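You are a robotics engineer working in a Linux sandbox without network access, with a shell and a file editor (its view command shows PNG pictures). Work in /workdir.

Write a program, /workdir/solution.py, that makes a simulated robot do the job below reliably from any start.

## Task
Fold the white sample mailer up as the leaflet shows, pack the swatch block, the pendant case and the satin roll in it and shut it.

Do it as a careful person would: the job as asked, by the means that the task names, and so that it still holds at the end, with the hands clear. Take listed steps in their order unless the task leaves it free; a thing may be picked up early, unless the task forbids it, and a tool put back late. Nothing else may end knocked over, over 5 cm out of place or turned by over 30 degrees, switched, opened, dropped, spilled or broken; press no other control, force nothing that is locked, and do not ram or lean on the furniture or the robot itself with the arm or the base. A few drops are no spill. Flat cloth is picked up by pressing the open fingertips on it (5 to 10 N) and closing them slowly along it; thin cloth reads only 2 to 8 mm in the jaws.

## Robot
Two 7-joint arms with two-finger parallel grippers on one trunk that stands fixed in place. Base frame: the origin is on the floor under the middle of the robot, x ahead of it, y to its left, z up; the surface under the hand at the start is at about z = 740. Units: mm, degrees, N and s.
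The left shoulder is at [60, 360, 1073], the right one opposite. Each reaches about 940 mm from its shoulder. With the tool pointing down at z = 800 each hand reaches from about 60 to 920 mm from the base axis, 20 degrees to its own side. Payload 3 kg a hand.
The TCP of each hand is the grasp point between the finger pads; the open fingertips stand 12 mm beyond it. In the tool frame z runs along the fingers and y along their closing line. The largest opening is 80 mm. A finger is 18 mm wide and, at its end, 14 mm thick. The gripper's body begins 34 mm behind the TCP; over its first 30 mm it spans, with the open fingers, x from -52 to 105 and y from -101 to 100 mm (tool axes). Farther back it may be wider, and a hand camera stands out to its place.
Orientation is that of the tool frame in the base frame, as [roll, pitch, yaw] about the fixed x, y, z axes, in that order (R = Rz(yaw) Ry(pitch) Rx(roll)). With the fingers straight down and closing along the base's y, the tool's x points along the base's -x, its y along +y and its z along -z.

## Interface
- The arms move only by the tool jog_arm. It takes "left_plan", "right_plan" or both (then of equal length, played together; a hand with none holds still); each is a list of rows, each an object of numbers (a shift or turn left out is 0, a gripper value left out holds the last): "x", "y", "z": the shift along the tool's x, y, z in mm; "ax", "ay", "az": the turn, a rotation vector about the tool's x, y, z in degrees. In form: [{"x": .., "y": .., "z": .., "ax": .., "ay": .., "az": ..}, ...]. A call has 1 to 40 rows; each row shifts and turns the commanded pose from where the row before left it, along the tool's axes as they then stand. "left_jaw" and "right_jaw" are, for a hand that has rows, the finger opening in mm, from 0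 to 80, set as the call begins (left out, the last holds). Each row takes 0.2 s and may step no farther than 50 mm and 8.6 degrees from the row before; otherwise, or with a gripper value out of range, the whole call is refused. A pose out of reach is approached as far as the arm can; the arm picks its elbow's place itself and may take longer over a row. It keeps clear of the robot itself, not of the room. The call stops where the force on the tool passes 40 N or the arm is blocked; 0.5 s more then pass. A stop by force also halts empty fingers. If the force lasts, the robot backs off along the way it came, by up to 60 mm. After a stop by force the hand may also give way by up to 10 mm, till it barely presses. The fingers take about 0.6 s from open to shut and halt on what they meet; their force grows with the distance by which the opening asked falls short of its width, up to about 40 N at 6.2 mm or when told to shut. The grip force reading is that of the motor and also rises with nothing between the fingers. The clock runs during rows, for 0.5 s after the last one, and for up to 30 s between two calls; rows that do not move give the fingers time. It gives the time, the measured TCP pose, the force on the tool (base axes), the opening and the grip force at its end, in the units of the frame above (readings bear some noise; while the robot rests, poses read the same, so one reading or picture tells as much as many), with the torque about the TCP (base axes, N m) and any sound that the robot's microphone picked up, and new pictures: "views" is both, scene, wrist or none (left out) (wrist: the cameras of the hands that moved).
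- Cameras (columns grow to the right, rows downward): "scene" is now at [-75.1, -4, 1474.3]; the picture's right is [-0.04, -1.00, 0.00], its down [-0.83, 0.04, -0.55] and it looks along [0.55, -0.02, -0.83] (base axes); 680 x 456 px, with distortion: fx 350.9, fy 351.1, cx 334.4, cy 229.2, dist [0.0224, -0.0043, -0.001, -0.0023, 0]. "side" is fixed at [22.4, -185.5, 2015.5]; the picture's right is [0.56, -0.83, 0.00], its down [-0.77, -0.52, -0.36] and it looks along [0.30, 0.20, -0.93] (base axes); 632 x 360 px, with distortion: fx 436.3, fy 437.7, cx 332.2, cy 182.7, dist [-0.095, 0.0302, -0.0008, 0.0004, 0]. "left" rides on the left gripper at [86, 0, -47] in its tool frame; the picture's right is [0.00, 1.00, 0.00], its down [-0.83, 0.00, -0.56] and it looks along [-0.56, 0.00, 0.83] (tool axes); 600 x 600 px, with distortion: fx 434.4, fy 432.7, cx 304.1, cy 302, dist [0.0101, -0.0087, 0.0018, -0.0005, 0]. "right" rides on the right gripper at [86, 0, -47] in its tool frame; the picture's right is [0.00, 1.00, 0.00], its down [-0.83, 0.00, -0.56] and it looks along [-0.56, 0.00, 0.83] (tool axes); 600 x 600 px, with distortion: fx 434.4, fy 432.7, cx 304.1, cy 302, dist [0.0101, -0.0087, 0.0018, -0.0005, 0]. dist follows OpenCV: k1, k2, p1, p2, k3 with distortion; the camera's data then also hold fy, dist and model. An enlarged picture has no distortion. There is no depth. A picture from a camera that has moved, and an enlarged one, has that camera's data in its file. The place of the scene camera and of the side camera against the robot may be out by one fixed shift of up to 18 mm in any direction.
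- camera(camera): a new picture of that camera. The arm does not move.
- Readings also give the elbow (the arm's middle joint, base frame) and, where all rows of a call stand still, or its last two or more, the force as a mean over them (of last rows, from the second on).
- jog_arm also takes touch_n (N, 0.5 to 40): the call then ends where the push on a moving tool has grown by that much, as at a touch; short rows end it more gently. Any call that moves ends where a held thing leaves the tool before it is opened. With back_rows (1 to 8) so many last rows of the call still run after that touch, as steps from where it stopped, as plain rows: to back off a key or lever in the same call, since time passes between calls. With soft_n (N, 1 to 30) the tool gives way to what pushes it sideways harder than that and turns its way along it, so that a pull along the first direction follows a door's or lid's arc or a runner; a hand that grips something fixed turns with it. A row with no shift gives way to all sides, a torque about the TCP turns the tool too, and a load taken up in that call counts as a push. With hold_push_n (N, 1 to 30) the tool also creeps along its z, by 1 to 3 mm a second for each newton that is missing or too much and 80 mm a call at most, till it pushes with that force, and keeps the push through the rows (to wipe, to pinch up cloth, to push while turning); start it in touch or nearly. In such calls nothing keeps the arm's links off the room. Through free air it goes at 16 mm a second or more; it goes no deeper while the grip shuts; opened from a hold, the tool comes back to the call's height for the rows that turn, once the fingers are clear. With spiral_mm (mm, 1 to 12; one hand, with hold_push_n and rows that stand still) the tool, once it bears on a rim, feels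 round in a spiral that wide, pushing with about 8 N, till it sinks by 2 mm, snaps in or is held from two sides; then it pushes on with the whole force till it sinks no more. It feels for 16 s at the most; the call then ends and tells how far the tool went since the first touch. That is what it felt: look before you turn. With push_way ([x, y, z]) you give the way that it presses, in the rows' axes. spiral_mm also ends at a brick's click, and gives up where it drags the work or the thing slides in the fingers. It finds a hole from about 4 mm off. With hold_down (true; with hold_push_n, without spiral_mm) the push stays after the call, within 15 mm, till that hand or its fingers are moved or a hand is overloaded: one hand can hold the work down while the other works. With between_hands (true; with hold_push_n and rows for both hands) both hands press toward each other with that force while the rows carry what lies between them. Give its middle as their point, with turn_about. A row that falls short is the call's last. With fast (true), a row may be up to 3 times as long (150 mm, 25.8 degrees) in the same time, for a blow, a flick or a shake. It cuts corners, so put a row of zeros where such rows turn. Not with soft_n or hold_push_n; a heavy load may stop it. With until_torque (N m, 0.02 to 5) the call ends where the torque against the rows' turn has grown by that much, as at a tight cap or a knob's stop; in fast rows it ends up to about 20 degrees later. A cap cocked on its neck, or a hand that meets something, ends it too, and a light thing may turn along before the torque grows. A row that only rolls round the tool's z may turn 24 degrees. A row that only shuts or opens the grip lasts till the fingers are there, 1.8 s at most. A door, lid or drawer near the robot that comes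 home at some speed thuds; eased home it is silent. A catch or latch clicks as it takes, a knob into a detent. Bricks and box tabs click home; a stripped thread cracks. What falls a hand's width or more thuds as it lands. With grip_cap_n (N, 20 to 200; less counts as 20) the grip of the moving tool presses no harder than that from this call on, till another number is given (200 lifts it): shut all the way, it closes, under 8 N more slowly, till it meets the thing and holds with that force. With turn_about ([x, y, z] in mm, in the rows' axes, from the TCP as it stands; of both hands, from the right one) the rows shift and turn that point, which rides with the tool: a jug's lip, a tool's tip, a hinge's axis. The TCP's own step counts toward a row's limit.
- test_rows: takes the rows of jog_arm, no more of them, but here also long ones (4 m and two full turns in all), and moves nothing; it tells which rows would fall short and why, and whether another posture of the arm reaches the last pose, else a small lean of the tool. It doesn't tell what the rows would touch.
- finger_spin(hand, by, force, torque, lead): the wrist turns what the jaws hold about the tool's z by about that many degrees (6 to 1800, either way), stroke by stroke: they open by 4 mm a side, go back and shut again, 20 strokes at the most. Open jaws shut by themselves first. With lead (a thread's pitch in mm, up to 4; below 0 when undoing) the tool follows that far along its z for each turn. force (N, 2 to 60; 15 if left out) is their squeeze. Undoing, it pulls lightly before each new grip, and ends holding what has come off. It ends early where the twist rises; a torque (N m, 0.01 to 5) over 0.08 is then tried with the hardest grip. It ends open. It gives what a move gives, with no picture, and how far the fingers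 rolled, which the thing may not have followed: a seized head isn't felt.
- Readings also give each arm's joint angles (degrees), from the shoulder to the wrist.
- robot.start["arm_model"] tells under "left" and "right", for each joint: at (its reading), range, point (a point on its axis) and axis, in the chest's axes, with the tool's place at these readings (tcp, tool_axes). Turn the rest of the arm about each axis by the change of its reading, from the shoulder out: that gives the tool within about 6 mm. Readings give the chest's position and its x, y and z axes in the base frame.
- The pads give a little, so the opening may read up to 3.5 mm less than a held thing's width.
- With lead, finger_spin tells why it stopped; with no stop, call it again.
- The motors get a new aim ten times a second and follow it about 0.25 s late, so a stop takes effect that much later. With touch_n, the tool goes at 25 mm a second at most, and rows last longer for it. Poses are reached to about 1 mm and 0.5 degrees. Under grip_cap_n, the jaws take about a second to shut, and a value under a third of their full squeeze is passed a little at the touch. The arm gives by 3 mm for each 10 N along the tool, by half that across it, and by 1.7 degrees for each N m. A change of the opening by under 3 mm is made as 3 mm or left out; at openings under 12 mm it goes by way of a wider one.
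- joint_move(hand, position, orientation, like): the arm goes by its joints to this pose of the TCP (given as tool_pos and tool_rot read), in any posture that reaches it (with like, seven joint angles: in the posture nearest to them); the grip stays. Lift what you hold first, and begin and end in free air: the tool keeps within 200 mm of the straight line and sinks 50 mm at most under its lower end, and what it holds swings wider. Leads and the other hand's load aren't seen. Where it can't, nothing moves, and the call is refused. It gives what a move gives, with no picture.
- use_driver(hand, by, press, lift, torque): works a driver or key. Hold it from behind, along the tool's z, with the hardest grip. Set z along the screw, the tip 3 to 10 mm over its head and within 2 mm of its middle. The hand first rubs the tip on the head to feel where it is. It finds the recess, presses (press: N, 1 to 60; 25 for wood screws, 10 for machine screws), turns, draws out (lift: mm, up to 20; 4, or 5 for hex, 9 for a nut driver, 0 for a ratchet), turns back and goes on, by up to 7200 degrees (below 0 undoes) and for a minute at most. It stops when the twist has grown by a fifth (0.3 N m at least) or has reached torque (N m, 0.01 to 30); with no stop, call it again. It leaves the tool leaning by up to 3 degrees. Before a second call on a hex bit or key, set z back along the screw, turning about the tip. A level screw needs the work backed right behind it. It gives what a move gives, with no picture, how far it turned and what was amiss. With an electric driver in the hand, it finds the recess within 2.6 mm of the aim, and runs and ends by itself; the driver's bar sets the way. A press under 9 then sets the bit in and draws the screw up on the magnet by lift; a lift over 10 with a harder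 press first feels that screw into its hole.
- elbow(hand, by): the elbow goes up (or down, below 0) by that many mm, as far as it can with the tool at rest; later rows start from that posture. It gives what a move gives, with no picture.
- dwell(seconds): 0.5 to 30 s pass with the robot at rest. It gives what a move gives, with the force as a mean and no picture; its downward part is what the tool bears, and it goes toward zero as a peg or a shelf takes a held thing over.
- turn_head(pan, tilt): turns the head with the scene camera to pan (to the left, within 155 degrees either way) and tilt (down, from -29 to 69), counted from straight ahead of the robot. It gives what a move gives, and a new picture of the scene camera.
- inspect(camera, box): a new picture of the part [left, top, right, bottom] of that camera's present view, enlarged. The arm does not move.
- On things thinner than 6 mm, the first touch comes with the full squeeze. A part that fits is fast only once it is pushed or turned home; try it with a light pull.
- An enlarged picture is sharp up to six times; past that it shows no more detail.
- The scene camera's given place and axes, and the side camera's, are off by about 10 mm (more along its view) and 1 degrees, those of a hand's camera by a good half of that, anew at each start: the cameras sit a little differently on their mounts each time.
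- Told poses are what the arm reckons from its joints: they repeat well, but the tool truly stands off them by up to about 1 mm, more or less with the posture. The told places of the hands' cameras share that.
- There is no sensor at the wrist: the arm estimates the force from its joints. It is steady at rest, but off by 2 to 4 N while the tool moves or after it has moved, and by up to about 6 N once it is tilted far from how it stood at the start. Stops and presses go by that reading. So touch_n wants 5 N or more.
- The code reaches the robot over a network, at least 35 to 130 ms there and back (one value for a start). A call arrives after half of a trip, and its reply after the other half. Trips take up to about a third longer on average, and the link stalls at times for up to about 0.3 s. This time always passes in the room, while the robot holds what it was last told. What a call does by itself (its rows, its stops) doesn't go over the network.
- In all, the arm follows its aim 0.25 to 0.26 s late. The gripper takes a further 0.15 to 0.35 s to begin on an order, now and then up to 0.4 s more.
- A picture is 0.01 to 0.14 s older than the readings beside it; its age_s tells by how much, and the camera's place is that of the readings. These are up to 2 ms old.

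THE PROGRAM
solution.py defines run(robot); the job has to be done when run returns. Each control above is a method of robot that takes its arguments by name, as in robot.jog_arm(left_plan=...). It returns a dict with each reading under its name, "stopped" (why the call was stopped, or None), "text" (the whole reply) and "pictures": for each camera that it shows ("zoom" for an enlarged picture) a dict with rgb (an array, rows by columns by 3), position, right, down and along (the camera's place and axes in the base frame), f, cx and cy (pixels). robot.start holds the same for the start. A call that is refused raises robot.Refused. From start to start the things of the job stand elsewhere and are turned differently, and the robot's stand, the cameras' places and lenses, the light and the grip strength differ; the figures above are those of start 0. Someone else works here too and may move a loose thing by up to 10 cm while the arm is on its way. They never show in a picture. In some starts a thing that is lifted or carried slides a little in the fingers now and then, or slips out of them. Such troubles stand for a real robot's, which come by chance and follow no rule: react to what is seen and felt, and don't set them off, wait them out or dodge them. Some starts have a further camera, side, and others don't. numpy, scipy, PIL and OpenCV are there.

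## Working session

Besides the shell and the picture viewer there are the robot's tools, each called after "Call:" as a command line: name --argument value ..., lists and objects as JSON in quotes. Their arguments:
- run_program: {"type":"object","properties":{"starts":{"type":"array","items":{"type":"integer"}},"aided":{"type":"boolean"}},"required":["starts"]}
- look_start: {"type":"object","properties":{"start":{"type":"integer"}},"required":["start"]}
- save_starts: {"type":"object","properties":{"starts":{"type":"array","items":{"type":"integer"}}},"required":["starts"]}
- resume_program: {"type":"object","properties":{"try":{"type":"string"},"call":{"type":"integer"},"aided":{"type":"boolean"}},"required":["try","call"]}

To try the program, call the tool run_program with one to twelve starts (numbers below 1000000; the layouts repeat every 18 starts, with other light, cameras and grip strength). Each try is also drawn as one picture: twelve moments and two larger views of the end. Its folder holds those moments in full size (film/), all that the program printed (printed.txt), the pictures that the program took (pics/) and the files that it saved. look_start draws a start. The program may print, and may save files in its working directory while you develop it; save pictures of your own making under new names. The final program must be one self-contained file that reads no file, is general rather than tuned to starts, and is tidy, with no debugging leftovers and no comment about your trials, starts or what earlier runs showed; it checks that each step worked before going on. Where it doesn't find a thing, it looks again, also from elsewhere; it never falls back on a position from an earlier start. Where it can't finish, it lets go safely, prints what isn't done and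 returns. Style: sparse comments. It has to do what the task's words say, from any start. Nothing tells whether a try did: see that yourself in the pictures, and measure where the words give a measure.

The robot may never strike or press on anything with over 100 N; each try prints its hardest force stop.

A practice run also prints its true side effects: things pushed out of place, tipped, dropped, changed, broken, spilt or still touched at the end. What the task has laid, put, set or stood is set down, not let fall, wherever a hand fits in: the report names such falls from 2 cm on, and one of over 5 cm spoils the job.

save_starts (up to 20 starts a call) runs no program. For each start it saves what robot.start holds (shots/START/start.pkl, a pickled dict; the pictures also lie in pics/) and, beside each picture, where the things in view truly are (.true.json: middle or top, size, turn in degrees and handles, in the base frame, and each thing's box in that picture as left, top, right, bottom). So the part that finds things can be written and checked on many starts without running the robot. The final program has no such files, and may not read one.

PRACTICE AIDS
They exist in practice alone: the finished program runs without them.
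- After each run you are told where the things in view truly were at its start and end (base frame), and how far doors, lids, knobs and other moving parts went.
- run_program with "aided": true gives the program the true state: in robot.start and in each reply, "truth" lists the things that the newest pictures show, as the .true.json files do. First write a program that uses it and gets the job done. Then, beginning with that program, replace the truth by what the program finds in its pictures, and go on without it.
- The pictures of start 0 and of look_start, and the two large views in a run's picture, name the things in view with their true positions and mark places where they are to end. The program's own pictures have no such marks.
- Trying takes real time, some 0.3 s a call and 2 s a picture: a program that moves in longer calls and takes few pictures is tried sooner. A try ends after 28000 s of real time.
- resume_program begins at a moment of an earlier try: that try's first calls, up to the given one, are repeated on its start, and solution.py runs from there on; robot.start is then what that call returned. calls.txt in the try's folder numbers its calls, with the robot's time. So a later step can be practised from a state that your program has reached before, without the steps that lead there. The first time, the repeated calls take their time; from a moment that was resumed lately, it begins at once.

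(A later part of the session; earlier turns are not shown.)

```bash
cd /workdir/fin; cat c_see.py d_item.py
```

```text
# ---------------------------------------------------------------- seeing

def read(image, pixels):
    """The image's values at these pixels; NaN outside it."""
    flat = np.nan_to_num(pixels, nan=-9).reshape(-1, 2).astype(np.float32)
    block = np.pad(flat, ((0, -len(flat) % 1024), (0, 0))).reshape(-1, 1024, 2)
    values = cv2.remap(image, block, None, cv2.INTER_LINEAR, borderValue=np.nan)
    return values.ravel()[:len(flat)].reshape(pixels.shape[:-1])


class View:
    """A picture with its camera. The correction shifts and turns the camera in its own axes."""

    def __init__(self, picture, correction=np.zeros(6)):
        self.told = np.array(picture['position'], float)
        self.told_axes = np.array([picture[k] for k in ('right', 'down', 'along')], float)
        self.focal = vec(picture['f'], picture.get('fy') or picture['f'])
        self.middle = vec(picture['cx'], picture['cy'])
        self.lens = np.array(picture['dist'] if picture.get('dist') is not None else np.zeros(5), float)
        self.rgb = cv2.GaussianBlur(np.asarray(picture['rgb'], np.float32), (0, 0), .7)
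        self.hidden = np.zeros(self.rgb.shape[:2], np.uint8)
        self.correct(correction)

    def correct(self, correction):
        self.eye = self.told + correction[:3] @ self.told_axes
        self.axes = Rotation.from_rotvec(correction[3:], degrees=True).as_matrix() @ self.told_axes

    def project(self, points):
        x, y, z = np.moveaxis((points - self.eye) @ self.axes.T, -1, 0)
        z = np.where(z > 5, z, np.nan)
        x, y = x / z, y / z
        k1, k2, p1, p2, k3 = self.lens
        r = np.minimum(x * x + y * y, 1.6)
        gain = 1 + r * (k1 + r * (k2 + r * k3))
        return np.stack([x * gain + 2 * p1 * x * y + p2 * (r + 2 * x * x),
                         y * gain + 2 * p2 * x * y + p1 * (r + 2 * y * y)], -1) * self.focal + self.middle

    def on_level(self, pixels, z):
        """Where the rays through these pixels meet the level z."""
        K = np.array([[self.focal[0], 0, self.middle[0]], [0, self.focal[1], self.middle[1]], [0, 0, 1]])
        flat = cv2.undistortPoints(np.array(pixels, float).reshape(-1, 1, 2), K, self.lens)[:, 0]
        rays = np.c_[flat, np.ones(len(flat))] @ self.axes
        return self.eye + rays * ((z - self.eye[2]) / np.minimum(rays[:, 2:], -1e-3))

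    def hide_hull(self, points):
        pixels = self.project(points)
        pixels = np.clip(pixels[np.isfinite(pixels).all(1)], -4000, 4000).astype(np.int32)
        if len(pixels) > 2:
            hull = cv2.convexHull(pixels)
            cv2.fillConvexPoly(self.hidden, hull, 1)
            cv2.polylines(self.hidden, [hull], True, 1, 9)

    def hide_spheres(self, centres, radii):
        for centre, radius in zip(centres, radii):
            R = axes(centre - self.eye, self.axes[0] + .3 * self.axes[1])
            ring = np.arange(0, 360, 30)[:, None]
            self.hide_hull(centre + radius * (cos(ring) * R[:, 0] + sin(ring) * R[:, 1]))

    def masked(self, image):
        return np.where(self.hidden > 0, np.nan, image).astype(np.float32)

    def channel(self, index):
        return self.masked(self.rgb[..., index])

    def not_table(self):
        """Near 0 on the green table and near 1 on white card, in light or shade."""
        red, green, blue = np.moveaxis(cv2.GaussianBlur(self.rgb, (0, 0), 1.2) + 4, -1, 0)
        tint = np.log(green / red)
        candidates = tint[(tint > .12) & (green > .85 * blue) & (self.hidden == 0)]
        table = np.median(candidates) if len(candidates) > 200 else .25
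        return self.masked(np.clip((table - .05 - tint) / .13, 0, 1))


def best_placement(view, image, inside, outside, frame, reach, step, turns):
    """The shift and turn of the frame that make the image brightest inside and darkest outside."""
    grid = np.arange(-reach, reach + step / 2, step)
    shifts = np.array([(x, y, 0) for x in grid for y in grid])
    points = frame.local(np.stack([inside, outside]))
    best = (-np.inf, None, None)
    for yaw in frame.yaw + np.asarray(turns):
        placed = Frame(frame.centre, yaw).point(points)
        values = read(image, view.project(placed + shifts[:, None, None]))
        scores = np.nan_to_num(values[:, 0] - values[:, 1]).mean(1)
        if scores.max() > best[0]:
            best = (scores.max(), frame.centre + shifts[scores.argmax()], yaw)
    return best


def find_edges(view, image, points, outward, window):
    """For each point: the picture's bright-to-dark step near it, its normal and its strength."""
    pixels = view.project(points)
    normals = unit(view.project(points + .5 * outward) - pixels)
    offsets = np.arange(-window - 1, window + 1.25, .5)
    lines = pixels[:, None] + offsets[:, None] * normals[:, None]
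    sideways = (normals[:, ::-1] * (1, -1))[:, None]
    profile = sum(read(image, lines + k * sideways) for k in (-1.5, 0, 1.5)) / 3
    seen = np.isfinite(profile).all(1)
    profile = np.nan_to_num(profile)
    fall, offsets = profile[:, :-2] - profile[:, 2:], offsets[1:-1]
    peaks = (fall[:, 1:-1] >= fall[:, :-2]) & (fall[:, 1:-1] > fall[:, 2:])
    merit = np.where(peaks, fall[:, 1:-1], 0) * np.exp(-.5 * (offsets[1:-1] / window) ** 2)
    k, rows = merit.argmax(1) + 1, np.arange(len(points))
    before, top, after = fall[rows, k - 1], fall[rows, k], fall[rows, k + 1]
    offset = offsets[k] + .25 * (before - after) / np.minimum(before - 2 * top + after, -1e-6)
    strength = np.clip((top / (profile[rows, k + 1] + 10) - .03) / .07, 0, 1) * (merit.max(1) > 0)
    strength = np.where(seen, strength, np.nan)
    return pixels + np.clip(offset, -window, window)[:, None] * normals, normals, strength


def settle(misses, start, spread, weights, values, scale):
    """A robust least-squares step for values that are expected within spread of start."""
    for _ in range(2):
        miss = misses(values)
        J = np.column_stack([(misses(values + .02 * d) - miss) / .02 for d in np.eye(len(values))])
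        w = weights / (1 + (miss / scale) ** 2) ** 2
        prior = 1 / np.square(spread)
        values = values - np.linalg.solve(J.T @ (w[:, None] * J) + np.diag(prior),
                                          J.T @ (w * miss) + prior * (values - start))
    return values


def visible_edges(view, mailer, panels=None):
    """Edge samples that should show as a step from white card to something darker."""
    walled_in = [NAMES.index(f'{side} {ear}') for side in HANDS for ear in ('front ear', 'back ear')
                 if mailer.folds[side + ' roof'] > 60]
    index = np.flatnonzero(np.isin(EDGE_PANEL, panels or range(len(NAMES))) & ~np.isin(EDGE_PANEL, walled_in))
    panel, flat = EDGE_PANEL[index], EDGE_POINT[index].copy()
    R = mailer.panels()[0][panel]
    to_eye = unit(view.eye - mailer.place(panel, flat))
    facing = dot(R[:, :, 2], to_eye)
    flat[:, 2] += 1.5 * np.sign(facing)
    points = mailer.place(panel, flat)
    normal = np.einsum('nij,nj->ni', R, EDGE_NORMAL[index])
    outward = unit(np.cross(np.cross(R[:, :, 2], normal), to_eye))
    outward *= np.sign(dot(outward, normal))[:, None]
    inner = mailer.first_hit(view.eye, points - 1.5 * outward, panel)
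    outer = mailer.first_hit(view.eye, points + 3.5 * outward, panel)
    against_table = np.isinf(outer) & ~EDGE_SLOT[index] & (panel_at(flat[:, :2] + 3.5 * EDGE_NORMAL[index, :2]) != panel)
    dark_cut = EDGE_CUT[index] & (dot(normal, to_eye) > .55) & (outer > 1.02)
    slot = EDGE_SLOT[index] & (outer > .995)
    keep = (np.abs(facing) > .12) & (inner > .995) & (against_table | dark_cut | slot)
    return panel[keep], flat[keep], points[keep], outward[keep], against_table[keep]


def match_edges(view, mailer, window, panels=None):
    """Pairs edge samples with edges in the picture; gives their misses as a function, and weights."""
    panel, flat, points, outward, _ = visible_edges(view, mailer, panels)
    found, normals, strength = find_edges(view, view.channel(0), points, outward, window)
    keep = np.nan_to_num(strength) > 0
    panel, flat, found, normals = panel[keep], flat[keep], found[keep], normals[keep]
    return (lambda m: dot(view.project(m.place(panel, flat)) - found, normals)), strength[keep]


def support(view, mailer, panels=None, window=2.0):
    """How many of the edge samples in view the picture bears out, and how many are in view."""
    _, _, points, outward, _ = visible_edges(view, mailer, panels)
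    if not len(points):
        return 0.0, 0
    found, normals, strength = find_edges(view, view.channel(0), points, outward, window)
    off = np.abs(dot(found - view.project(points), normals))
    return np.nansum(strength * (1 - .5 * (off / window) ** 2)), int(np.isfinite(strength).sum())


def search_mailer(view, mailer, reach, step, turns, panels=None):
    _, _, points, outward, against_table = visible_edges(view, mailer, panels)
    points, outward = points[against_table], outward[against_table]
    if len(points) < 10:
        return mailer
    every = max(1, len(points) // 120)
    points, outward = points[::every], outward[::every] * max(4, .8 * step)
    return mailer.moved(*best_placement(view, view.not_table(), points - outward, points + outward,
                                        mailer, reach, step, turns)[1:])


def scan_fold(view, mailer, name, low, high):
    panels = carried_by(name)
    angles = np.arange(low, high + .1, 1.0 if name in ('back', 'lid') else 2.5)
    scores = []
    for angle in angles:
        good, count = support(view, mailer.folded({name: angle}), panels, 3.0)
        scores.append(good - .35 * count - .02 * abs(angle - mailer.folds[name]))
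    return mailer.folded({name: angles[np.argmax(scores)]})


def refine_mailer(view, mailer, free, windows, panels=None):
    def build(values):
        return Mailer(values[:2], values[2], mailer.folds | dict(zip(free, values[3:])))

    start = values = vec(*mailer.centre[:2], mailer.yaw, *[mailer.folds[name] for name in free])
    for window in windows:
        misses, weights = match_edges(view, build(values), window, panels)
        if len(weights) < 15:
            break
        values = settle(lambda v: misses(build(v)), start, [10, 10, 4] + [1.5] * len(free), weights, values, window / 2)
    return build(values)


def fit_mailer(view, guess, unknown, loose=(), reach=30, turn_reach=6):
    """Fits the mailer's place, the unknown creases (name -> range) and the loose ones (known roughly)."""
    hanging = {i for name in unknown for i in carried_by(name)}
    steady = [i for i in range(len(NAMES)) if i not in hanging]
    mailer = guess
    if reach > 30:
        mailer = search_mailer(view, mailer, reach, 8, np.arange(-turn_reach, turn_reach + 1, 4), steady)
    mailer = search_mailer(view, mailer, min(reach, 30), 4, range(-6, 7, 2), steady)
    mailer = refine_mailer(view, mailer, [name for name in loose if NAMES.index(name) in steady], (7, 4, 2.5), steady)
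    for name, (low, high) in unknown.items():
        mailer = scan_fold(view, mailer, name, low, high)
    mailer = refine_mailer(view, mailer, list(unknown) + list(loose), (6, 4, 2.5, 2))
    good, count = support(view, mailer)
    return mailer, good / max(count, 60)


def calibrate(views, blank):
    """Fits the flat blank's place and both hand cameras' mounting errors to (hand, view) pairs."""
    def apply(values):
        for (hand, view), arm_error in zip(views, values[15:].reshape(-1, 6)):
            view.correct((values[3:9] if hand == 'left' else values[9:15]) + arm_error)
        return blank.moved(values[:2], values[2])

    def misses(values):
        mailer = apply(values)
        return np.concatenate([miss(mailer) for miss, _ in matches])

    spread = [20, 20, 5] + 2 * [4, 4, 4, .5, .5, .5] + len(views) * [.5, .5, .5, .07, .07, .07]
    start = values = np.r_[blank.centre[:2], blank.yaw, np.zeros(len(spread) - 3)]
    for window in (16, 10, 6, 4, 2.5, 2):
        matches = [match_edges(view, apply(values), window) for _, view in views]
        values = settle(misses, start, spread, np.concatenate([w for _, w in matches]), values, window / 2)
    return apply(values), {'left': values[3:9], 'right': values[9:15]}


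def align(view, seen, blank):
    """The correction that makes a camera see the blank where it is known to lie."""
    def misses(values):
        view.correct(values)
        return (view.project(blank.place(EDGE_PANEL, EDGE_POINT)) - pixels).ravel()

    pixels = view.project(seen.place(EDGE_PANEL, EDGE_POINT))
    start = values = np.zeros(6)
    for _ in range(2):
        values = settle(misses, start, [10, 10, 10, 1, 1, 1], np.full(pixels.size, .05), values, 50)
    return values


class Sample:
    """A thing to pack: its size, the pale marking on its top, and its place in the mailer."""
    HEIGHT = 18

    def __init__(self, name, size, marking, symmetry, berth, lean=0):
        self.name, self.size, self.symmetry, self.berth, self.lean = name, size, symmetry, berth, lean
        self.width, self.grip_depth = size[1], 10 if lean else 12
        self.marking, self.outward = self.contour(*marking)
        self.rim = self.contour(size[0] / 2, size[1] / 2)[0]

    def contour(self, a, b):
        if self.symmetry:
            points, normals = along_outline(rectangle(-a, a, -b, b), 4, 3)
        else:
            ring = np.arange(0, 360, 12)
            normals = np.c_[cos(ring), sin(ring)]
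            points = a * normals
        return [np.c_[xy, np.zeros(len(xy))] for xy in (points, normals)]

    def rim_at(self, spot):
        return spot.point(self.rim + (spot.top - TABLE) * W)

    def colour(self, view):
        red, green, blue = np.moveaxis(np.log(cv2.GaussianBlur(view.rgb, (0, 0), 1) + 6), -1, 0)
        if self.name == 'pendant case':
            return (blue - red > .36) & (blue - green > .2)
        if self.name == 'satin roll':
            return (red - green > .22) & (blue - green > -.02)
        tint = 2 * green - red - blue
        table = tint[(tint > .15) & (view.hidden == 0)]
        return tint > (np.median(table) if len(table) > 20000 else .28) + .17


SAMPLES = [Sample('swatch block', (85, 45), (37.25, 18.2), 180, (-44, 3)),
           Sample('pendant case', (52, 52), (22.6, 21.05), 90, (42, -26.5)),
           Sample('satin roll', (52, 52), (11.75, 11.75), 0, (42, 33), lean=12)]


class Spot(Frame):
    """Where a sample lies; its length runs along u. Sure if its marking was made out."""

    def __init__(self, centre, yaw, top, sure):
        super().__init__(centre, yaw)
        self.top, self.sure = top, sure


def spot_by_colour(view, sample, top):
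    """The patch of the sample's colour that best matches its size, on or near the table's work area."""
    mask = (sample.colour(view) & (view.hidden == 0)).astype(np.uint8)
    mask = cv2.morphologyEx(mask, cv2.MORPH_CLOSE, np.ones((5, 5), np.uint8))
    mask = cv2.morphologyEx(mask, cv2.MORPH_OPEN, np.ones((3, 3), np.uint8))
    best = (1.5, None)
    for contour in cv2.findContours(mask, cv2.RETR_EXTERNAL, cv2.CHAIN_APPROX_SIMPLE)[0]:
        if cv2.contourArea(contour) < 30:
            continue
        outline = view.on_level(contour[:, 0], top)[:, :2].astype(np.float32)
        centre, (a, b), yaw = cv2.minAreaRect(outline)
        error = np.abs(np.log(vec(max(a, b), min(a, b)) / sample.size + 1e-3)).sum()
        error += 1 - cv2.contourArea(outline) / (a * b + 1e-3)
        if error < best[0] and 120 < centre[0] < 900 and abs(centre[1]) < 650:
            best = (error, Spot(centre, yaw if a > b else yaw + 90, top, False))
    return best[1]


def fit_marking(view, sample, start):
    """Fits x, y, yaw and height of a sample's top to its marking; also gives the share that matches."""
    def marking(values):
        return Frame(values[:2], values[2]).point(sample.marking + (values[3] - TABLE) * W)

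    image, values = view.channel(0 if sample.symmetry else 1), start
    zoom = max(1, 200 / np.linalg.norm(marking(start).mean(0) - view.eye))
    for window in zoom * vec(5, 4, 3):
        outward = sample.outward @ turn(W, values[2]).T
        found, normals, strength = find_edges(view, image, marking(values), outward, window)
        if sample.symmetry:
            inner, _, inner_strength = find_edges(view, image, marking(values), -outward, window)
            found, strength = (found + inner) / 2, np.minimum(strength, inner_strength)
        keep = np.nan_to_num(strength) > .5
        if keep.mean() < .35:
            return values, 0
        values = settle(lambda v: dot(view.project(marking(v)) - found, normals)[keep], start, [5, 5, 3, 8],
                        strength[keep], values, window / 2)
    close = np.abs(dot(view.project(marking(values)) - found, normals)[keep]) < .7 * zoom
    return values, close.sum() / np.isfinite(strength).sum()


def spot_by_marking(view, sample, rough):
    """Sharpens a spot by the marking on the sample's top, whose size also tells its height."""
    image = view.channel(0 if sample.symmetry else 1)
    rough_pixel = view.project(rough.point((0, 0, rough.top - TABLE)))
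    inset = 0 if sample.symmetry else 1
    best = (.75, rough)
    for quarter in range(0, 180, sample.symmetry or 180):
        for top in rough.top + vec(0, -7, 7):
            frame = Frame(view.on_level(rough_pixel, top)[0], rough.yaw + quarter)
            line = sample.marking + (top - TABLE) * W - inset * sample.outward
            _, centre, yaw = best_placement(view, image, frame.point(line), frame.point(line + 2 * sample.outward),
                                            frame, 12, 1, range(-9, 10, 3) if sample.symmetry else [0])
            values, share = fit_marking(view, sample, vec(*centre[:2], yaw, top))
            if share > best[0]:
                best = (share, Spot(values[:2], values[2], values[3], True))
    return best[1]


def carton_bounds(view):
    """Points round the space that the brown carton at the back of the table may take up."""
    red, green, blue = np.moveaxis(np.log(cv2.GaussianBlur(view.rgb, (0, 0), 1.5) + 6), -1, 0)
    mask = ((red - green > .06) & (2 * green - red - blue > 0) & (red - blue > .3) & (view.hidden == 0)).astype(np.uint8)
    mask = cv2.morphologyEx(mask, cv2.MORPH_OPEN, np.ones((5, 5), np.uint8))
    points = [np.full((1, 3), 9999.0)]
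    for contour in cv2.findContours(mask, cv2.RETR_EXTERNAL, cv2.CHAIN_APPROX_SIMPLE)[0]:
        outline = view.on_level(contour[:, 0], TABLE)[:, :2].astype(np.float32)
        if cv2.contourArea(contour) > 800 and outline[:, 0].min() > 400 and np.abs(outline[:, 1]).min() < 500:
            foot = along_outline(cv2.convexHull(outline)[:, 0], 12, 0)[0]
            points += [np.c_[foot, np.full(len(foot), TABLE + w)] for w in range(10, 240, 25)]
    return np.vstack(points)
```

```bash
cd /workdir/fin; cat e_rig.py f_fold.py
```

```text
# ---------------------------------------------------------------- moving

def rotation_between(a, b):
    return Rotation.from_matrix(a[1].T @ b[1]).as_rotvec(degrees=True)


def row_between(a, b):
    values = np.r_[(b[0] - a[0]) @ a[1], rotation_between(a, b)].round(4)
    return dict(zip(('x', 'y', 'z', 'ax', 'ay', 'az'), values.tolist()))


def between(a, b, share):
    return (a[0] + share * (b[0] - a[0]),
            a[1] @ Rotation.from_rotvec(share * rotation_between(a, b), degrees=True).as_matrix())


def subdivide(paths, step, twist):
    """Cuts equally long lists of poses into short rows that keep in time with each other."""
    tracks = [[] for _ in paths]
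    for legs in zip(*[zip(path, path[1:]) for path in paths]):
        size = max(max(math.dist(a[0], b[0]) / step, np.linalg.norm(rotation_between(a, b)) / twist) for a, b in legs)
        count = max(1, math.ceil(size - 1e-6))
        for track, (a, b) in zip(tracks, legs):
            track += [between(a, b, k / count) for k in range(1, count + 1)]
    return tracks


class Hand:
    """One arm. A pose is the position and the orientation matrix of its TCP."""

    def __init__(self, rig, name):
        self.rig, self.name, self.side = rig, name, SIDE[name]
        self.arm = Arm(name, rig.now['arm_model'][name], rig.now['chest position'], rig.now['chest axes'])
        self.home = vec(380, 560 if name == 'left' else -380, SAFE + 60), down(180)
        self.aim = self.pose

    @property
    def pose(self):
        return (vec(*self.rig.now[self.name + '_tool_pos']),
                Rotation.from_euler('xyz', self.rig.now[self.name + '_tool_rot'], degrees=True).as_matrix())

    @property
    def gap(self):
        return self.rig.now[self.name + '_finger_gap']

    def tip(self, frame, tool_point=TIP):
        p, R = self.pose
        return frame.local(p + R @ tool_point)

    def reaches(self, *poses):
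        return self.arm.posture(poses)[0] > 4

    def go(self, *poses, **options):
        return self.rig.move({self: poses}, **options)

    def slide(self, shift, rows, **options):
        p, R = self.aim
        return self.go(*[(p + shift * k / rows, R) for k in range(1, rows + 1)], **options)

    def stay(self, rows, **options):
        return self.go(*[self.aim] * rows, **options)

    def jaws(self, gap, cap=200):
        """Sets the opening and waits till the fingers rest."""
        self.stay(4, jaw=gap, grip_cap_n=cap)
        before = gap
        for _ in range(4):
            if abs(self.gap - before) < .7:
                break
            before = self.gap
            self.stay(1)
        return self.gap

    def feel(self, pose):
        """Lowers the hand onto a hard surface near the pose; tells how much higher that lies."""
        self.go(raised(pose, 7))
        for depth in (3, 6, 9):
            self.go(raised(pose, -depth), step=3)
            height = self.pose[0][2] - pose[0][2]
            if height + depth > 1.6:
                return height
        raise Trouble('nothing is under the fingertip')

    def keep_pressing(self, force, way, rows=7):
        self.stay(rows, hold_push_n=force, hold_down=True, push_way=(unit(way) @ self.aim[1]).tolist())

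    def pin(self, pose, force, drag=np.zeros(3)):
        """Pins the card to the table, and keeps pressing while the other hand works."""
        self.go(raised(pose, 10))
        self.go(raised(pose, 2), step=4)
        self.keep_pressing(force, drag - W - .33 * unit((pose[0] - self.arm.shoulder) * (1, 1, 0)))

    def lift(self, by, step=15):
        self.aim = self.pose
        self.go(raised(self.aim, by), step=step)

    def travel(self, pose, then=()):
        """Goes to the pose from above, in a posture that also suits the poses to come."""
        if self.aim[0][2] < SAFE - 5:
            self.go(raised(self.aim, SAFE - self.aim[0][2]), step=45, slack=60)
        high = raised(pose, max(0, SAFE - pose[0][2]))
        roomy = vec(450, -250 * self.side, high[0][2]), high[1]
        for share in (0, .25, .5, .75):
            via = between(high, roomy, share)
            if self.swing_to(via, self.arm.posture([via, pose, *then])[1]):
                if math.dist(self.aim[0], pose[0]) > 1:
                    self.go(high, pose, step=45)
                return
        raise Trouble(f'the {self.name} arm finds no way')

    def swing_to(self, pose, posture):
        angles = Rotation.from_matrix(pose[1]).as_euler('xyz', degrees=True)
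        try:
            stop = self.rig.call('joint_move', hand=self.name, position=pose[0].tolist(),
                                 orientation=angles.tolist(), like=np.degrees(posture).tolist())['stopped']
        except Trouble:
            return False
        self.aim = pose if not stop and math.dist(self.pose[0], pose[0]) < 4 else self.pose
        if stop:
            raise Trouble(stop)
        return True

    def park(self):
        if math.dist(self.aim[0], self.home[0]) > 10:
            self.travel(self.home)

    def view_from(self, frame, target, bearing=None, tilt=15, distance=430, swing=0):
        """A picture of the target from about that bearing, or from nearer to the arm's own side."""
        own = frame.bearing(self.arm.shoulder)
        wanted = own if bearing is None else bearing
        for share, flatter, scale in ((0, 0, 1), (0, 10, 1), (.3, 10, .95), (.5, 15, .9), (.5, -10, 1), (1, 20, .85)):
            heading, slope = wanted + share * wrap(own - wanted), tilt + flatter
            level = vec(cos(heading), sin(heading), 0)
            S = turn(level, swing * (1 - share))
            eye = target + scale * distance * S @ (sin(slope) * level + cos(slope) * W)
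            pose = frame.pose(eye, S @ leaning(heading, slope - 27), CAMERA)
            if self.reaches(pose, raised(pose, max(0, SAFE - pose[0][2]))):
                break
        self.travel(pose)
        return self.rig.view(self.name)


class Rig:
    """The robot, its newest readings, and the corrections found for its cameras."""

    def __init__(self, robot):
        self.robot, self.now, self.clicks = robot, robot.start, 0
        self.left, self.right = self.hands = [Hand(self, name) for name in HANDS]
        self.corrections = {}

    def call(self, name, **arguments):
        try:
            reply = getattr(self.robot, name)(**arguments)
        except self.robot.Refused as refusal:
            raise Trouble(f'{name} was refused: {refusal}') from None
        if 'left_tool_pos' in reply:
            self.now = reply
        self.clicks += str(reply.get('heard')).count('click')
        return reply

    def move(self, paths, step=30, twist=7, jaw=None, carrying=False, slack=15, **options):
        """Takes hands together along their lists of poses. True if a touch ended the move."""
        tracks = subdivide([[hand.aim, *path] for hand, path in paths.items()], step, twist)
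        pressing, done = 'hold_push_n' in options, 0
        while done < len(tracks[0]):
            for hand, track in zip(paths, tracks):
                poses = [hand.aim] + track[done:done + 40]
                options[hand.name + '_plan'] = [row_between(a, b) for a, b in zip(poses, poses[1:])]
                if jaw is not None:
                    options[hand.name + '_jaw'] = float(jaw)
            stop = self.call('jog_arm', **options)['stopped']
            short = 0
            for hand, track in zip(paths, tracks):
                goal = track[done:done + 40][-1]
                miss = math.dist(hand.pose[0], goal[0])
                hand.aim, short = hand.pose if stop or pressing or miss > 8 else goal, max(short, miss)
            if not stop:
                if short > slack and not pressing:
                    raise Trouble('a place is out of reach')
                done += 40
            elif 'as much as was asked' in stop:
                return True
            elif 'held thing left' in stop and not carrying:
                done += int(re.search(r'row (\d+)', stop)[1]) - 1
            else:
                raise Trouble(stop)
        return False

    def park(self):
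        for hand in self.hands:
            hand.park()

    def view(self, camera):
        """A new picture, with the robot's own parts masked."""
        picture = self.call('camera', camera=camera)['pictures'][camera]
        view = View(picture, self.corrections.get(camera, np.zeros(6)))
        for hand in self.hands:
            (p, R), boxes = hand.pose, hand_boxes(hand.gap)
            for box in boxes[:4] if hand.name == camera else boxes:
                view.hide_hull(p + box @ R.T)
            if hand.name != camera:
                view.hide_spheres(*hand.arm.spheres(np.radians(self.now[hand.name + '_joint angles'])))
        return view


# ---------------------------------------------------------------- folding the walls

def pin_for_front(left, right, box):
    """The right hand goes down first, as it has to pass under the left arm."""
    at = box.poser(down(0, 0, 1), (0, -14, 12))
    hold = box.pose((-25, 15, 3), leaning(-90, -35), (-6, 0, 12))
    right.jaws(0)
    right.travel(at(100, -150, 150), [at(40, -130, 0), at(40, -30, 10)])
    right.go(at(40, -135, 30 if box.folds['front'] < 20 else 70))
    left.jaws(80)
    left.travel(raised(hold, 200), [hold])
    left.pin(hold, 25, drag=box.R @ vec(0, -.3, 0))


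def fold_front(left, right, box):
    """Scoops the front wall off the table and bends it well past upright, as it springs back."""
    u, nail = 40, (0, -14, 12)
    at = box.poser(down(0, 0, 1), nail)

    def arc(angle, radius, lean):
        return box.pose((u, -71.5 - radius * cos(angle), floor + radius * sin(angle)),
                        down(0, np.clip((angle - 45) * .3, 0, 12), lean), nail)

    floor = .4 + (right.feel(at(u, -117, 3)) if box.folds['front'] < 20 else 2)
    right.go(at(u, -117, floor + 7), at(u, -129, floor + 7), at(u, -129, floor))
    right.go(at(u, -120, floor), step=3)
    radius = -75.5 - right.tip(box, nail)[1]
    right.go(arc(0, radius, 1), step=3)
    right.go(*[arc(a, radius, 1) for a in range(4, 46, 4)])
    right.go(*[arc(a, 52 - a / 10, (45 - a) / 4) for a in range(50, 91, 8)],
             *[arc(a, 43.5, -12) for a in range(98, 131, 8)])
    left.lift(30)
    left.go(box.pose((-100, 150, 200), leaning(-90, -35), (-6, 0, 12)), step=45)
    right.go(box.pose((u, -39, 10), down(0, 12, -8), nail), step=2, touch_n=14)
    _, v, w = right.tip(box, nail)
    reached = math.degrees(math.atan2(w - floor, -71.5 - v))
    right.go(*[arc(a, 43.5, -10) for a in np.arange(reached - 4, 66, -6)], arc(66, 80, -10))


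def pin_for_back(right, box):
    at = box.poser(leaning(-90, 25), (6, 0, 12))
    right.jaws(0)
    right.travel(at(-20, -44, 123), [at(-20, -44, 3)])
    right.go(at(-20, -25, 80), at(-20, -32, 20))
    right.pin(at(-20, -44, 3), 22, drag=box.R @ vec(0, .2, 0))


def fold_back(left, right, box):
    """Lifts the lid and the back wall as one, then bends the wall past upright by itself."""
    scoop = box.poser(down(180, 0, -1), (0, -14, 12))
    edge, floor = (-9, 0, 12), 0

    def at(v, w, lean):
        return box.pose((0, v, floor + w), leaning(90, lean), edge)

    def arc(angle, radius, lean, under=0):
        return at(71.5 + radius * cos(angle) - under * sin(lean), radius * sin(angle) - under * cos(lean), lean)

    def swing(angle, radius):
        return scoop(0, 71.5 + radius * cos(angle), floor + radius * sin(angle))

    left.jaws(0)
    left.travel(scoop(0, 318, 150), [scoop(0, 318, 0), arc(70, 120, 50), arc(88, 43, 42), arc(138, 43, 10)])
    left.go(scoop(0, 300, 30))
    floor = .4 + left.feel(scoop(0, 300, 3))
    left.go(scoop(0, 300, floor + 7), scoop(0, 316, floor + 7), scoop(0, 316, floor))
    left.go(swing(0, 236), step=3)
    # A first lift leaves the lid off the table, so that the fingers can get under it.
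    left.go(*[swing(a, 236 - .16 * a) for a in range(2, 31, 2)])
    left.go(*[swing(a, 239 - .26 * a) for a in range(28, 9, -3)])
    left.go(scoop(0, 314, floor + 40), step=3)
    left.go(scoop(0, 330, 45), at(335, 40, 18), at(325, 8, 18))
    left.go(arc(6, 236, 18, 17), step=8)
    left.go(*[arc(a, 236 - .12 * a, min(58, 6 + 2 * a), 17) for a in range(8, 31, 2)])
    left.go(arc(40, 213, 66), arc(50, 211, 70), arc(60, 208, 74), arc(71, 205, 76), step=12)
    left.go(arc(70, 165, 76), arc(69, 120, 64), arc(70, 80, 55), step=10)
    left.go(at(106, 74, 40), at(113, 68, 25), at(112, 45, 25), step=10)
    left.go(at(108, 31, 25), at(95, 35, 34), arc(68, 42, 37), arc(80, 42, 39), arc(95, 42, 36), arc(110, 42, 30),
            arc(118, 41.5, 25), arc(124, 39.5, 22), step=8)
    left.go(*[arc(a, 40, 22 - .4 * (a - 124)) for a in range(126, 150, 2)], touch_n=10)
    _, v, w = left.tip(box, edge)
    reached = math.degrees(math.atan2(w - floor, v - 71.5))
    left.go(*[arc(a, 41, min(42, 14 + .6 * (140 - a))) for a in np.arange(reached - 4, 68, -4)],
            at(150, 50, 42), at(220, 150, 20))
    away = box.poser(leaning(-90, 25), (6, 0, 12))
    right.lift(14)
    right.go(away(-20, -32, 20), away(-20, -25, 80), away(-20, -60, 120))


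# ---------------------------------------------------------------- ears and sides

def on_ear(side, end, wall, angle, along, behind):
    """A point behind an ear of the front (end -1) or back (end 1) wall, at mid height."""
    inward = along * sin(angle) - behind * cos(angle)
    return vec(side * (104.7 + along * cos(angle) + behind * sin(angle)),
               end * (71.5 + 30 * cos(wall) - inward * sin(wall)), 1.5 + 30 * sin(wall) + inward * cos(wall))


def back_ear_path(side, box):
    """Ways to get behind the ear, to sweep it round and to leave it, with one of the open fingers."""
    wall, finger, corner = box.folds['back'], (0, side * 54, 12), (-9, side * 54, 12)

    def early(angle):
        lean = np.interp(angle, (0, 45, 90), (25, 18, 12))
        R = mirrored(side, -angle, lean * cos(angle) + angle / 18, -lean * sin(angle))
        return box.pose(on_ear(side, 1, wall, angle, 56, 2), R, finger)

    def late(angle, shift=0):
        R = mirrored(side, -90, 5, -np.interp(angle, (90, 150), (12, 18)))
        return box.pose(on_ear(side, 1, wall, angle, 50, 1.5) + shift, R, corner)

    start = on_ear(side, 1, wall, 0, 56, 16)
    return ([box.pose(start + (side * u, 0, w), mirrored(side, 0, 25), finger) for u, w in ((30, 40), (30, 0), (0, 0))],
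            [early(a) for a in range(0, 91, 15)] + [late(a) for a in np.linspace(100, 172, 8)],
            [late(a) for a in (*np.linspace(164, 80, 12), 62)] + [late(62, vec(side * 15, 0, 55))])


def front_ear_path(side, box):
    wall = box.folds['front']
    R = mirrored(side, -90, 5, np.clip((90 - wall) * .45, 0, 8))

    def arc(angle, slack=0, shift=0):
        behind = 9 * abs(cos(angle)) + 7 * abs(sin(angle)) + 1.5 + slack
        point = on_ear(side, -1, wall, angle, np.interp(angle, (130, 170), (50, 46)), behind)
        return box.pose(point + shift, R, (0, side * 47, 12))

    return ([arc(0, 16, vec(side * u, 0, w)) for u, w in ((20, 60), (20, 0), (0, 0))],
            [arc(a) for a in np.linspace(0, 172, 15)],
            [arc(a) for a in (*np.linspace(164, 80, 12), 66)] + [arc(66, 0, vec(side * 15, 0, 55))])


def fold_ears(hand, paths):
    hand.jaws(80)
    approach, sweep, _ = paths[0]
    hand.travel(raised(approach[0], 60), approach + sweep[::2])
    for approach, sweep, retreat in paths:
        hand.go(*approach)
        hand.go(*sweep, step=10)
        hand.go(*retreat, step=8)


def pin_side(hand, box):
    at = box.poser(mirrored(hand.side, -90, 8))
    hand.jaws(0)
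    hand.travel(at(hand.side * 150, 0, 130), [at(hand.side * 135, 0, 3)])
    hand.go(at(hand.side * 135, 0, 80))
    hand.pin(at(hand.side * 135, 0, 3), 20)


def unpin_side(hand, box):
    hand.lift(14)
    hand.go(box.pose((hand.side * 190, 0, 110), mirrored(hand.side, -90, 8)))


def pin_ears(left, box):
    """Presses both left ears down, which holds the front and back walls upright."""
    at = box.poser(down(180, 0, 3))
    left.jaws(80)
    left.travel(at(-170, 0, 130), [at(-94, 0, 48)])
    left.go(at(-106, 5, 95), at(-106, 12, 70))
    left.go(at(-106, 12, 52), step=2, touch_n=5)
    left.slide(box.R @ vec(0, -16, 0), 8, hold_push_n=12)
    for gap in range(73, 37, -7):
        left.slide(box.R @ vec(2, .5, 0), 5, jaw=gap, hold_push_n=22)
    left.stay(5, hold_push_n=22, hold_down=True)


def unpin_ears(left, box):
    at = box.poser(down(180))
    left.lift(12)
    left.go(at(-100, -5, 70), at(-110, -30, 90), at(-190, -30, 120))


def roll_side(hand, box):
    """Scoops a side up and rolls it over the ears, ending astride it. Gives the table's felt height."""
    side, floor = hand.side, 0
    v = 0 if side > 0 else 8

    def at(u, w, lean=-1, across=14):
        return box.pose((side * u, v, floor + w), mirrored(side, -90, lean), (0, side * across, 12))

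    def arc(angle, radius, lean=-1, across=14, hinge=.4):
        return at(108 + radius * cos(angle), hinge + radius * sin(angle), lean, across)

    hand.jaws(0)
    hand.travel(at(200, 120), [at(228, 0), at(99, 13, 0, 5)])
    hand.go(at(200, 90), at(230, 30))
    floor = hand.feel(at(228, 0))
    hand.go(at(228, 7), at(226, 7), at(226, .4))
    hand.go(at(217.5, .4), step=3)
    # A first lift leaves the edge off the table, so that the fingertip can get under it.
    hand.go(*[at(u, w) for u, w in ((216.8, 3), (215.5, 8), (213, 16), (208.5, 27), (203, 38))])
    hand.go(*[at(u, w) for u, w in ((206, 33), (209, 28), (212, 23), (215, 19), (218, 16), (221, 14), (226, 13), (226, .6))])
    hand.go(at(217, .6), *[arc(a, r) for a, r in ((3, 107.5), (8, 106), (15, 104), (22, 102.5), (30, 101.5), (38, 101))])
    hand.go(*[arc(a, 101) for a in range(44, 77, 8)])
    hand.stay(5, jaw=56)
    hand.go(*[arc(a, 101, .3 * (a - 76), 42) for a in (94, 100)])
    hand.go(*[arc(a, 50, 8, 42, 54.5) for a in range(118, 151, 8)])
    hand.go(*[arc(a, 50, 10, 42, 54.5) for a in range(158, 183, 8)])
    hand.go(at(74, 43, 10, 28), step=5)
    for gap, u, w, lean in ((44, 75, 34, 7), (35, 77, 22, 3), (28, 83, 16, 1), (22, 87.8, 17, 0), (18, 91.8, 18.5, 0),
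                            (14, 95.8, 19.5, 0)):
        hand.go(*[at(u, w, lean, gap / 2)] * 3, jaw=gap)
    hand.go(*[at(100, 19.5, 0, 4.75)] * 4, jaw=6)
    return floor


def seat_side(hand, box, floor):
    """Pinches the double wall and presses it down with the palm till its tabs are in their slots."""
    clicks = hand.rig.clicks
    for _ in range(3):
        hand.stay(8, jaw=6, hold_push_n=22)
        hand.stay(8, jaw=10.5, hold_push_n=25)
        if hand.rig.clicks >= clicks + 2 or hand.tip(box)[2] - floor < 10.4:
            return True
    return False


def clamp_side(hand, box):
    """Takes the double wall near the front, out of the other hand's way, and holds the box by it."""
    at, u = box.poser(mirrored(hand.side, -90)), hand.side * 104.5
    hand.stay(2, jaw=26)
    hand.lift(14)
    hand.go(at(u, 0, 16))
    hand.go(at(u, -52, 16), at(u, -52, 11))
    hand.stay(3, hold_push_n=8)
    hand.stay(6, jaw=0, grip_cap_n=20)
    hand.stay(5, hold_push_n=18, hold_down=True)


def release_side(hand):
    hand.aim = hand.pose
    hand.jaws(30)
    hand.lift(90, step=45)


# ---------------------------------------------------------------- the lid

LID, TUCK = 139.2, 46.5


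def lid_hinge(box):
    return vec(0, 71.5 + 52.8 * cos(box.folds['back']), 1.5 + 52.8 * sin(box.folds['back']))


def lid_lean(box):
    """The lid's lean from upright toward the front."""
    return box.folds['back'] + box.folds['lid'] - 90


def lid_axes(lean):
    """Along a panel that leans so far, and out of its inner face."""
    return vec(0, -sin(lean), cos(lean)), vec(0, -cos(lean), -sin(lean))


def fold_wings(rig, box):
    """Both hands work as mirror images, so that their pushes on the light box cancel."""
    along, inner = lid_axes(lid_lean(box))

    def pose(side, u, ahead, angle, up, tool_point):
        out = side * U * cos(angle) + inner * sin(angle)
        return box.pose(lid_hinge(box) + side * u * U + ahead * inner + up * along,
                        axes(-cos(28) * out - sin(28) * along, along), tool_point)

    def grip(side, angle, depth):
        return pose(side, 97.3 + depth * cos(angle), depth * sin(angle), angle, 100, TIP)

    def push(side, u, ahead, gap):
        return pose(side, u, ahead - gap / 2, 0, 106, (9, 0, 12))

    def go(kind, *rows, **options):
        rig.move({hand: [kind(hand.side, *row) for row in rows] for hand in rig.hands}, **options)

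    for hand in rig.hands[::-1]:
        s = hand.side
        hand.jaws(50)
        hand.travel(raised(grip(s, 0, 100), 40), [grip(s, 0, 22), grip(s, 55, 22), push(s, 72, 4, 6)])
    go(grip, (0, 90), (0, 22))
    go(grip, *[(0, 22)] * 8, jaw=0, grip_cap_n=20)
    if not all(1.5 < hand.gap < 5 for hand in rig.hands):
        raise Trouble('a wing is not between the fingers')
    go(grip, *[(a, 22) for a in range(5, 56, 5)])
    go(grip, *[(a, 22) for a in (50, 45, 40, 35, 30, 30, 30)])
    go(grip, *[(30, 22)] * 3, jaw=36)
    go(grip, (30, 62))
    # The front finger rolls the wing round, then the jaws press it flat on the lid.
    go(push, (152, 15, 36), (137, 15, 36))
    go(push, (132, 18, 36), (127, 24, 36), (120, 29.5, 36), (110, 33, 36), (99, 33.5, 36), (90, 32.5, 36), step=6)
    go(push, (90, 28, 30), (90, 28, 30), (82, 27.5, 30), jaw=30, step=4)
    go(push, (82, 20, 22), (82, 20, 22), (70, 19.5, 22), jaw=22, step=4)
    go(push, (70, 10, 12), (70, 10, 12), *[(70, 3, 5)] * 6, jaw=0, step=4)
    go(push, *[(70, 10, 12)] * 4, jaw=12)
    go(push, (70, 20, 22), (70, 20, 22), (82, 20, 22), jaw=22, step=4)
    go(push, (82, 28, 30), (82, 28, 30), (90, 28, 30), (100, 28, 30), (112, 28, 30), jaw=30, step=3)
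    go(push, (190, 28, 30))


def pin_box(right, box):
    at = box.poser(leaning(0, 42))
    right.jaws(0)
    right.travel(at(170, 0, 150), [at(110.5, 0, 55)])
    right.go(at(110.5, 0, 65))
    right.go(at(110.5, 0, 48), step=2, touch_n=6)
    right.keep_pressing(20, box.R @ vec(-.05, 0, -1), rows=5)
    if abs(right.tip(box)[2] - 53) > 7:
        raise Trouble('the side wall is not under the fingertips')


def unpin_box(right, box):
    right.lift(14)
    right.go(box.pose((170, 0, 130), leaning(0, 42)))


def on_lid(box, lean, along=LID):
    return lid_hinge(box) + 35 * U + along * lid_axes(lean)[0]


def bend_tuck(left, box):
    """Takes the tuck flap, stands the lid upright by it, and starts the flap's crease."""
    lean, bend = lid_lean(box), box.folds['tuck']

    def grip(lean, bend, depth=18):
        along = lid_axes(lean + bend)[0]
        return box.pose(on_lid(box, lean) + depth * along, axes(-along, -U))

    def sweep(start, end):
        count = int(np.abs(np.subtract(end, start)).max() / 4) + 2
        left.go(*[grip(*row) for row in np.linspace(start, end, count)])

    left.jaws(60)
    left.travel(grip(lean, bend, 110), [grip(lean, bend), grip(15, 0), grip(-4, 55)])
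    left.go(grip(lean, bend, 80), grip(lean, bend))
    if not 1.5 < left.jaws(0, cap=20) < 5:
        raise Trouble('the tuck flap is not between the fingers')
    beyond = -.8 * lean
    sweep((lean, bend), (beyond, bend))
    sweep((beyond, bend), (-4, bend))
    sweep((-4, bend), (-4, 55))
    sweep((-4, 55), (0, 27))
    left.jaws(46)
    left.go(grip(0, 27, 62))


def shut_lid(left, box):
    """Two fingers astride the tuck's crease keep it bent while the lid comes down."""
    gap = 46

    def on_end(lean, bend, above=0):
        along, inner = lid_axes(lean + bend)
        return box.pose(on_lid(box, lean) + TUCK * along - 1.5 * sin(bend) * inner + above * W,
                        down(180, 0, 15), (0, -gap / 2 - 7, 12))

    def astride(lean, bend, depth):
        along, inner = lid_axes(lean + bend)
        slant = math.degrees(math.asin((depth * sin(bend) + 1.5 - 1.5 * cos(bend)) / gap))
        return box.pose(on_lid(box, lean) + depth * along - 1.5 * inner,
                        down(180, 0, 90 - lean - slant), (0, -gap / 2, 12))

    def on_top(lean, slant, above=0):
        return box.pose(on_lid(box, lean, 95) - (1.5 + above) * lid_axes(lean)[1],
                        down(180, 0, 90 - lean - slant), (0, gap / 2, 12))

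    left.go(on_end(0, 27, 20), on_end(0, 27, 3))
    left.go(on_end(0, 27), on_end(2, 38), on_end(5, 50), on_end(8, 61), on_end(12, 72), step=8)
    left.go(*[astride(*row) for row in ((17, 82, 38), (22, 90, 36), (28, 96, 33), (35, 102, 31), (42, 107, 28))], step=8)
    for bend in (117, 125):
        left.go(astride(50, bend - 4, 27), astride(57, bend - 2, 26), astride(65, bend, 25), step=8)
        if not left.go(astride(71, bend, 24), astride(77, bend, 21), step=3, touch_n=10):
            break
        left.go(astride(65, bend, 25), astride(57, bend - 2, 26), step=8)
    else:
        raise Trouble('the tuck flap does not get in behind the front wall')
    left.go(on_top(78, 20), on_top(79, 10), on_top(81, 2), step=5)
    left.go(on_top(86, 2), on_top(92, 2), step=4)
    left.go(on_top(90, 2), on_top(90, 2, 30), on_top(90, 2, 100))
```

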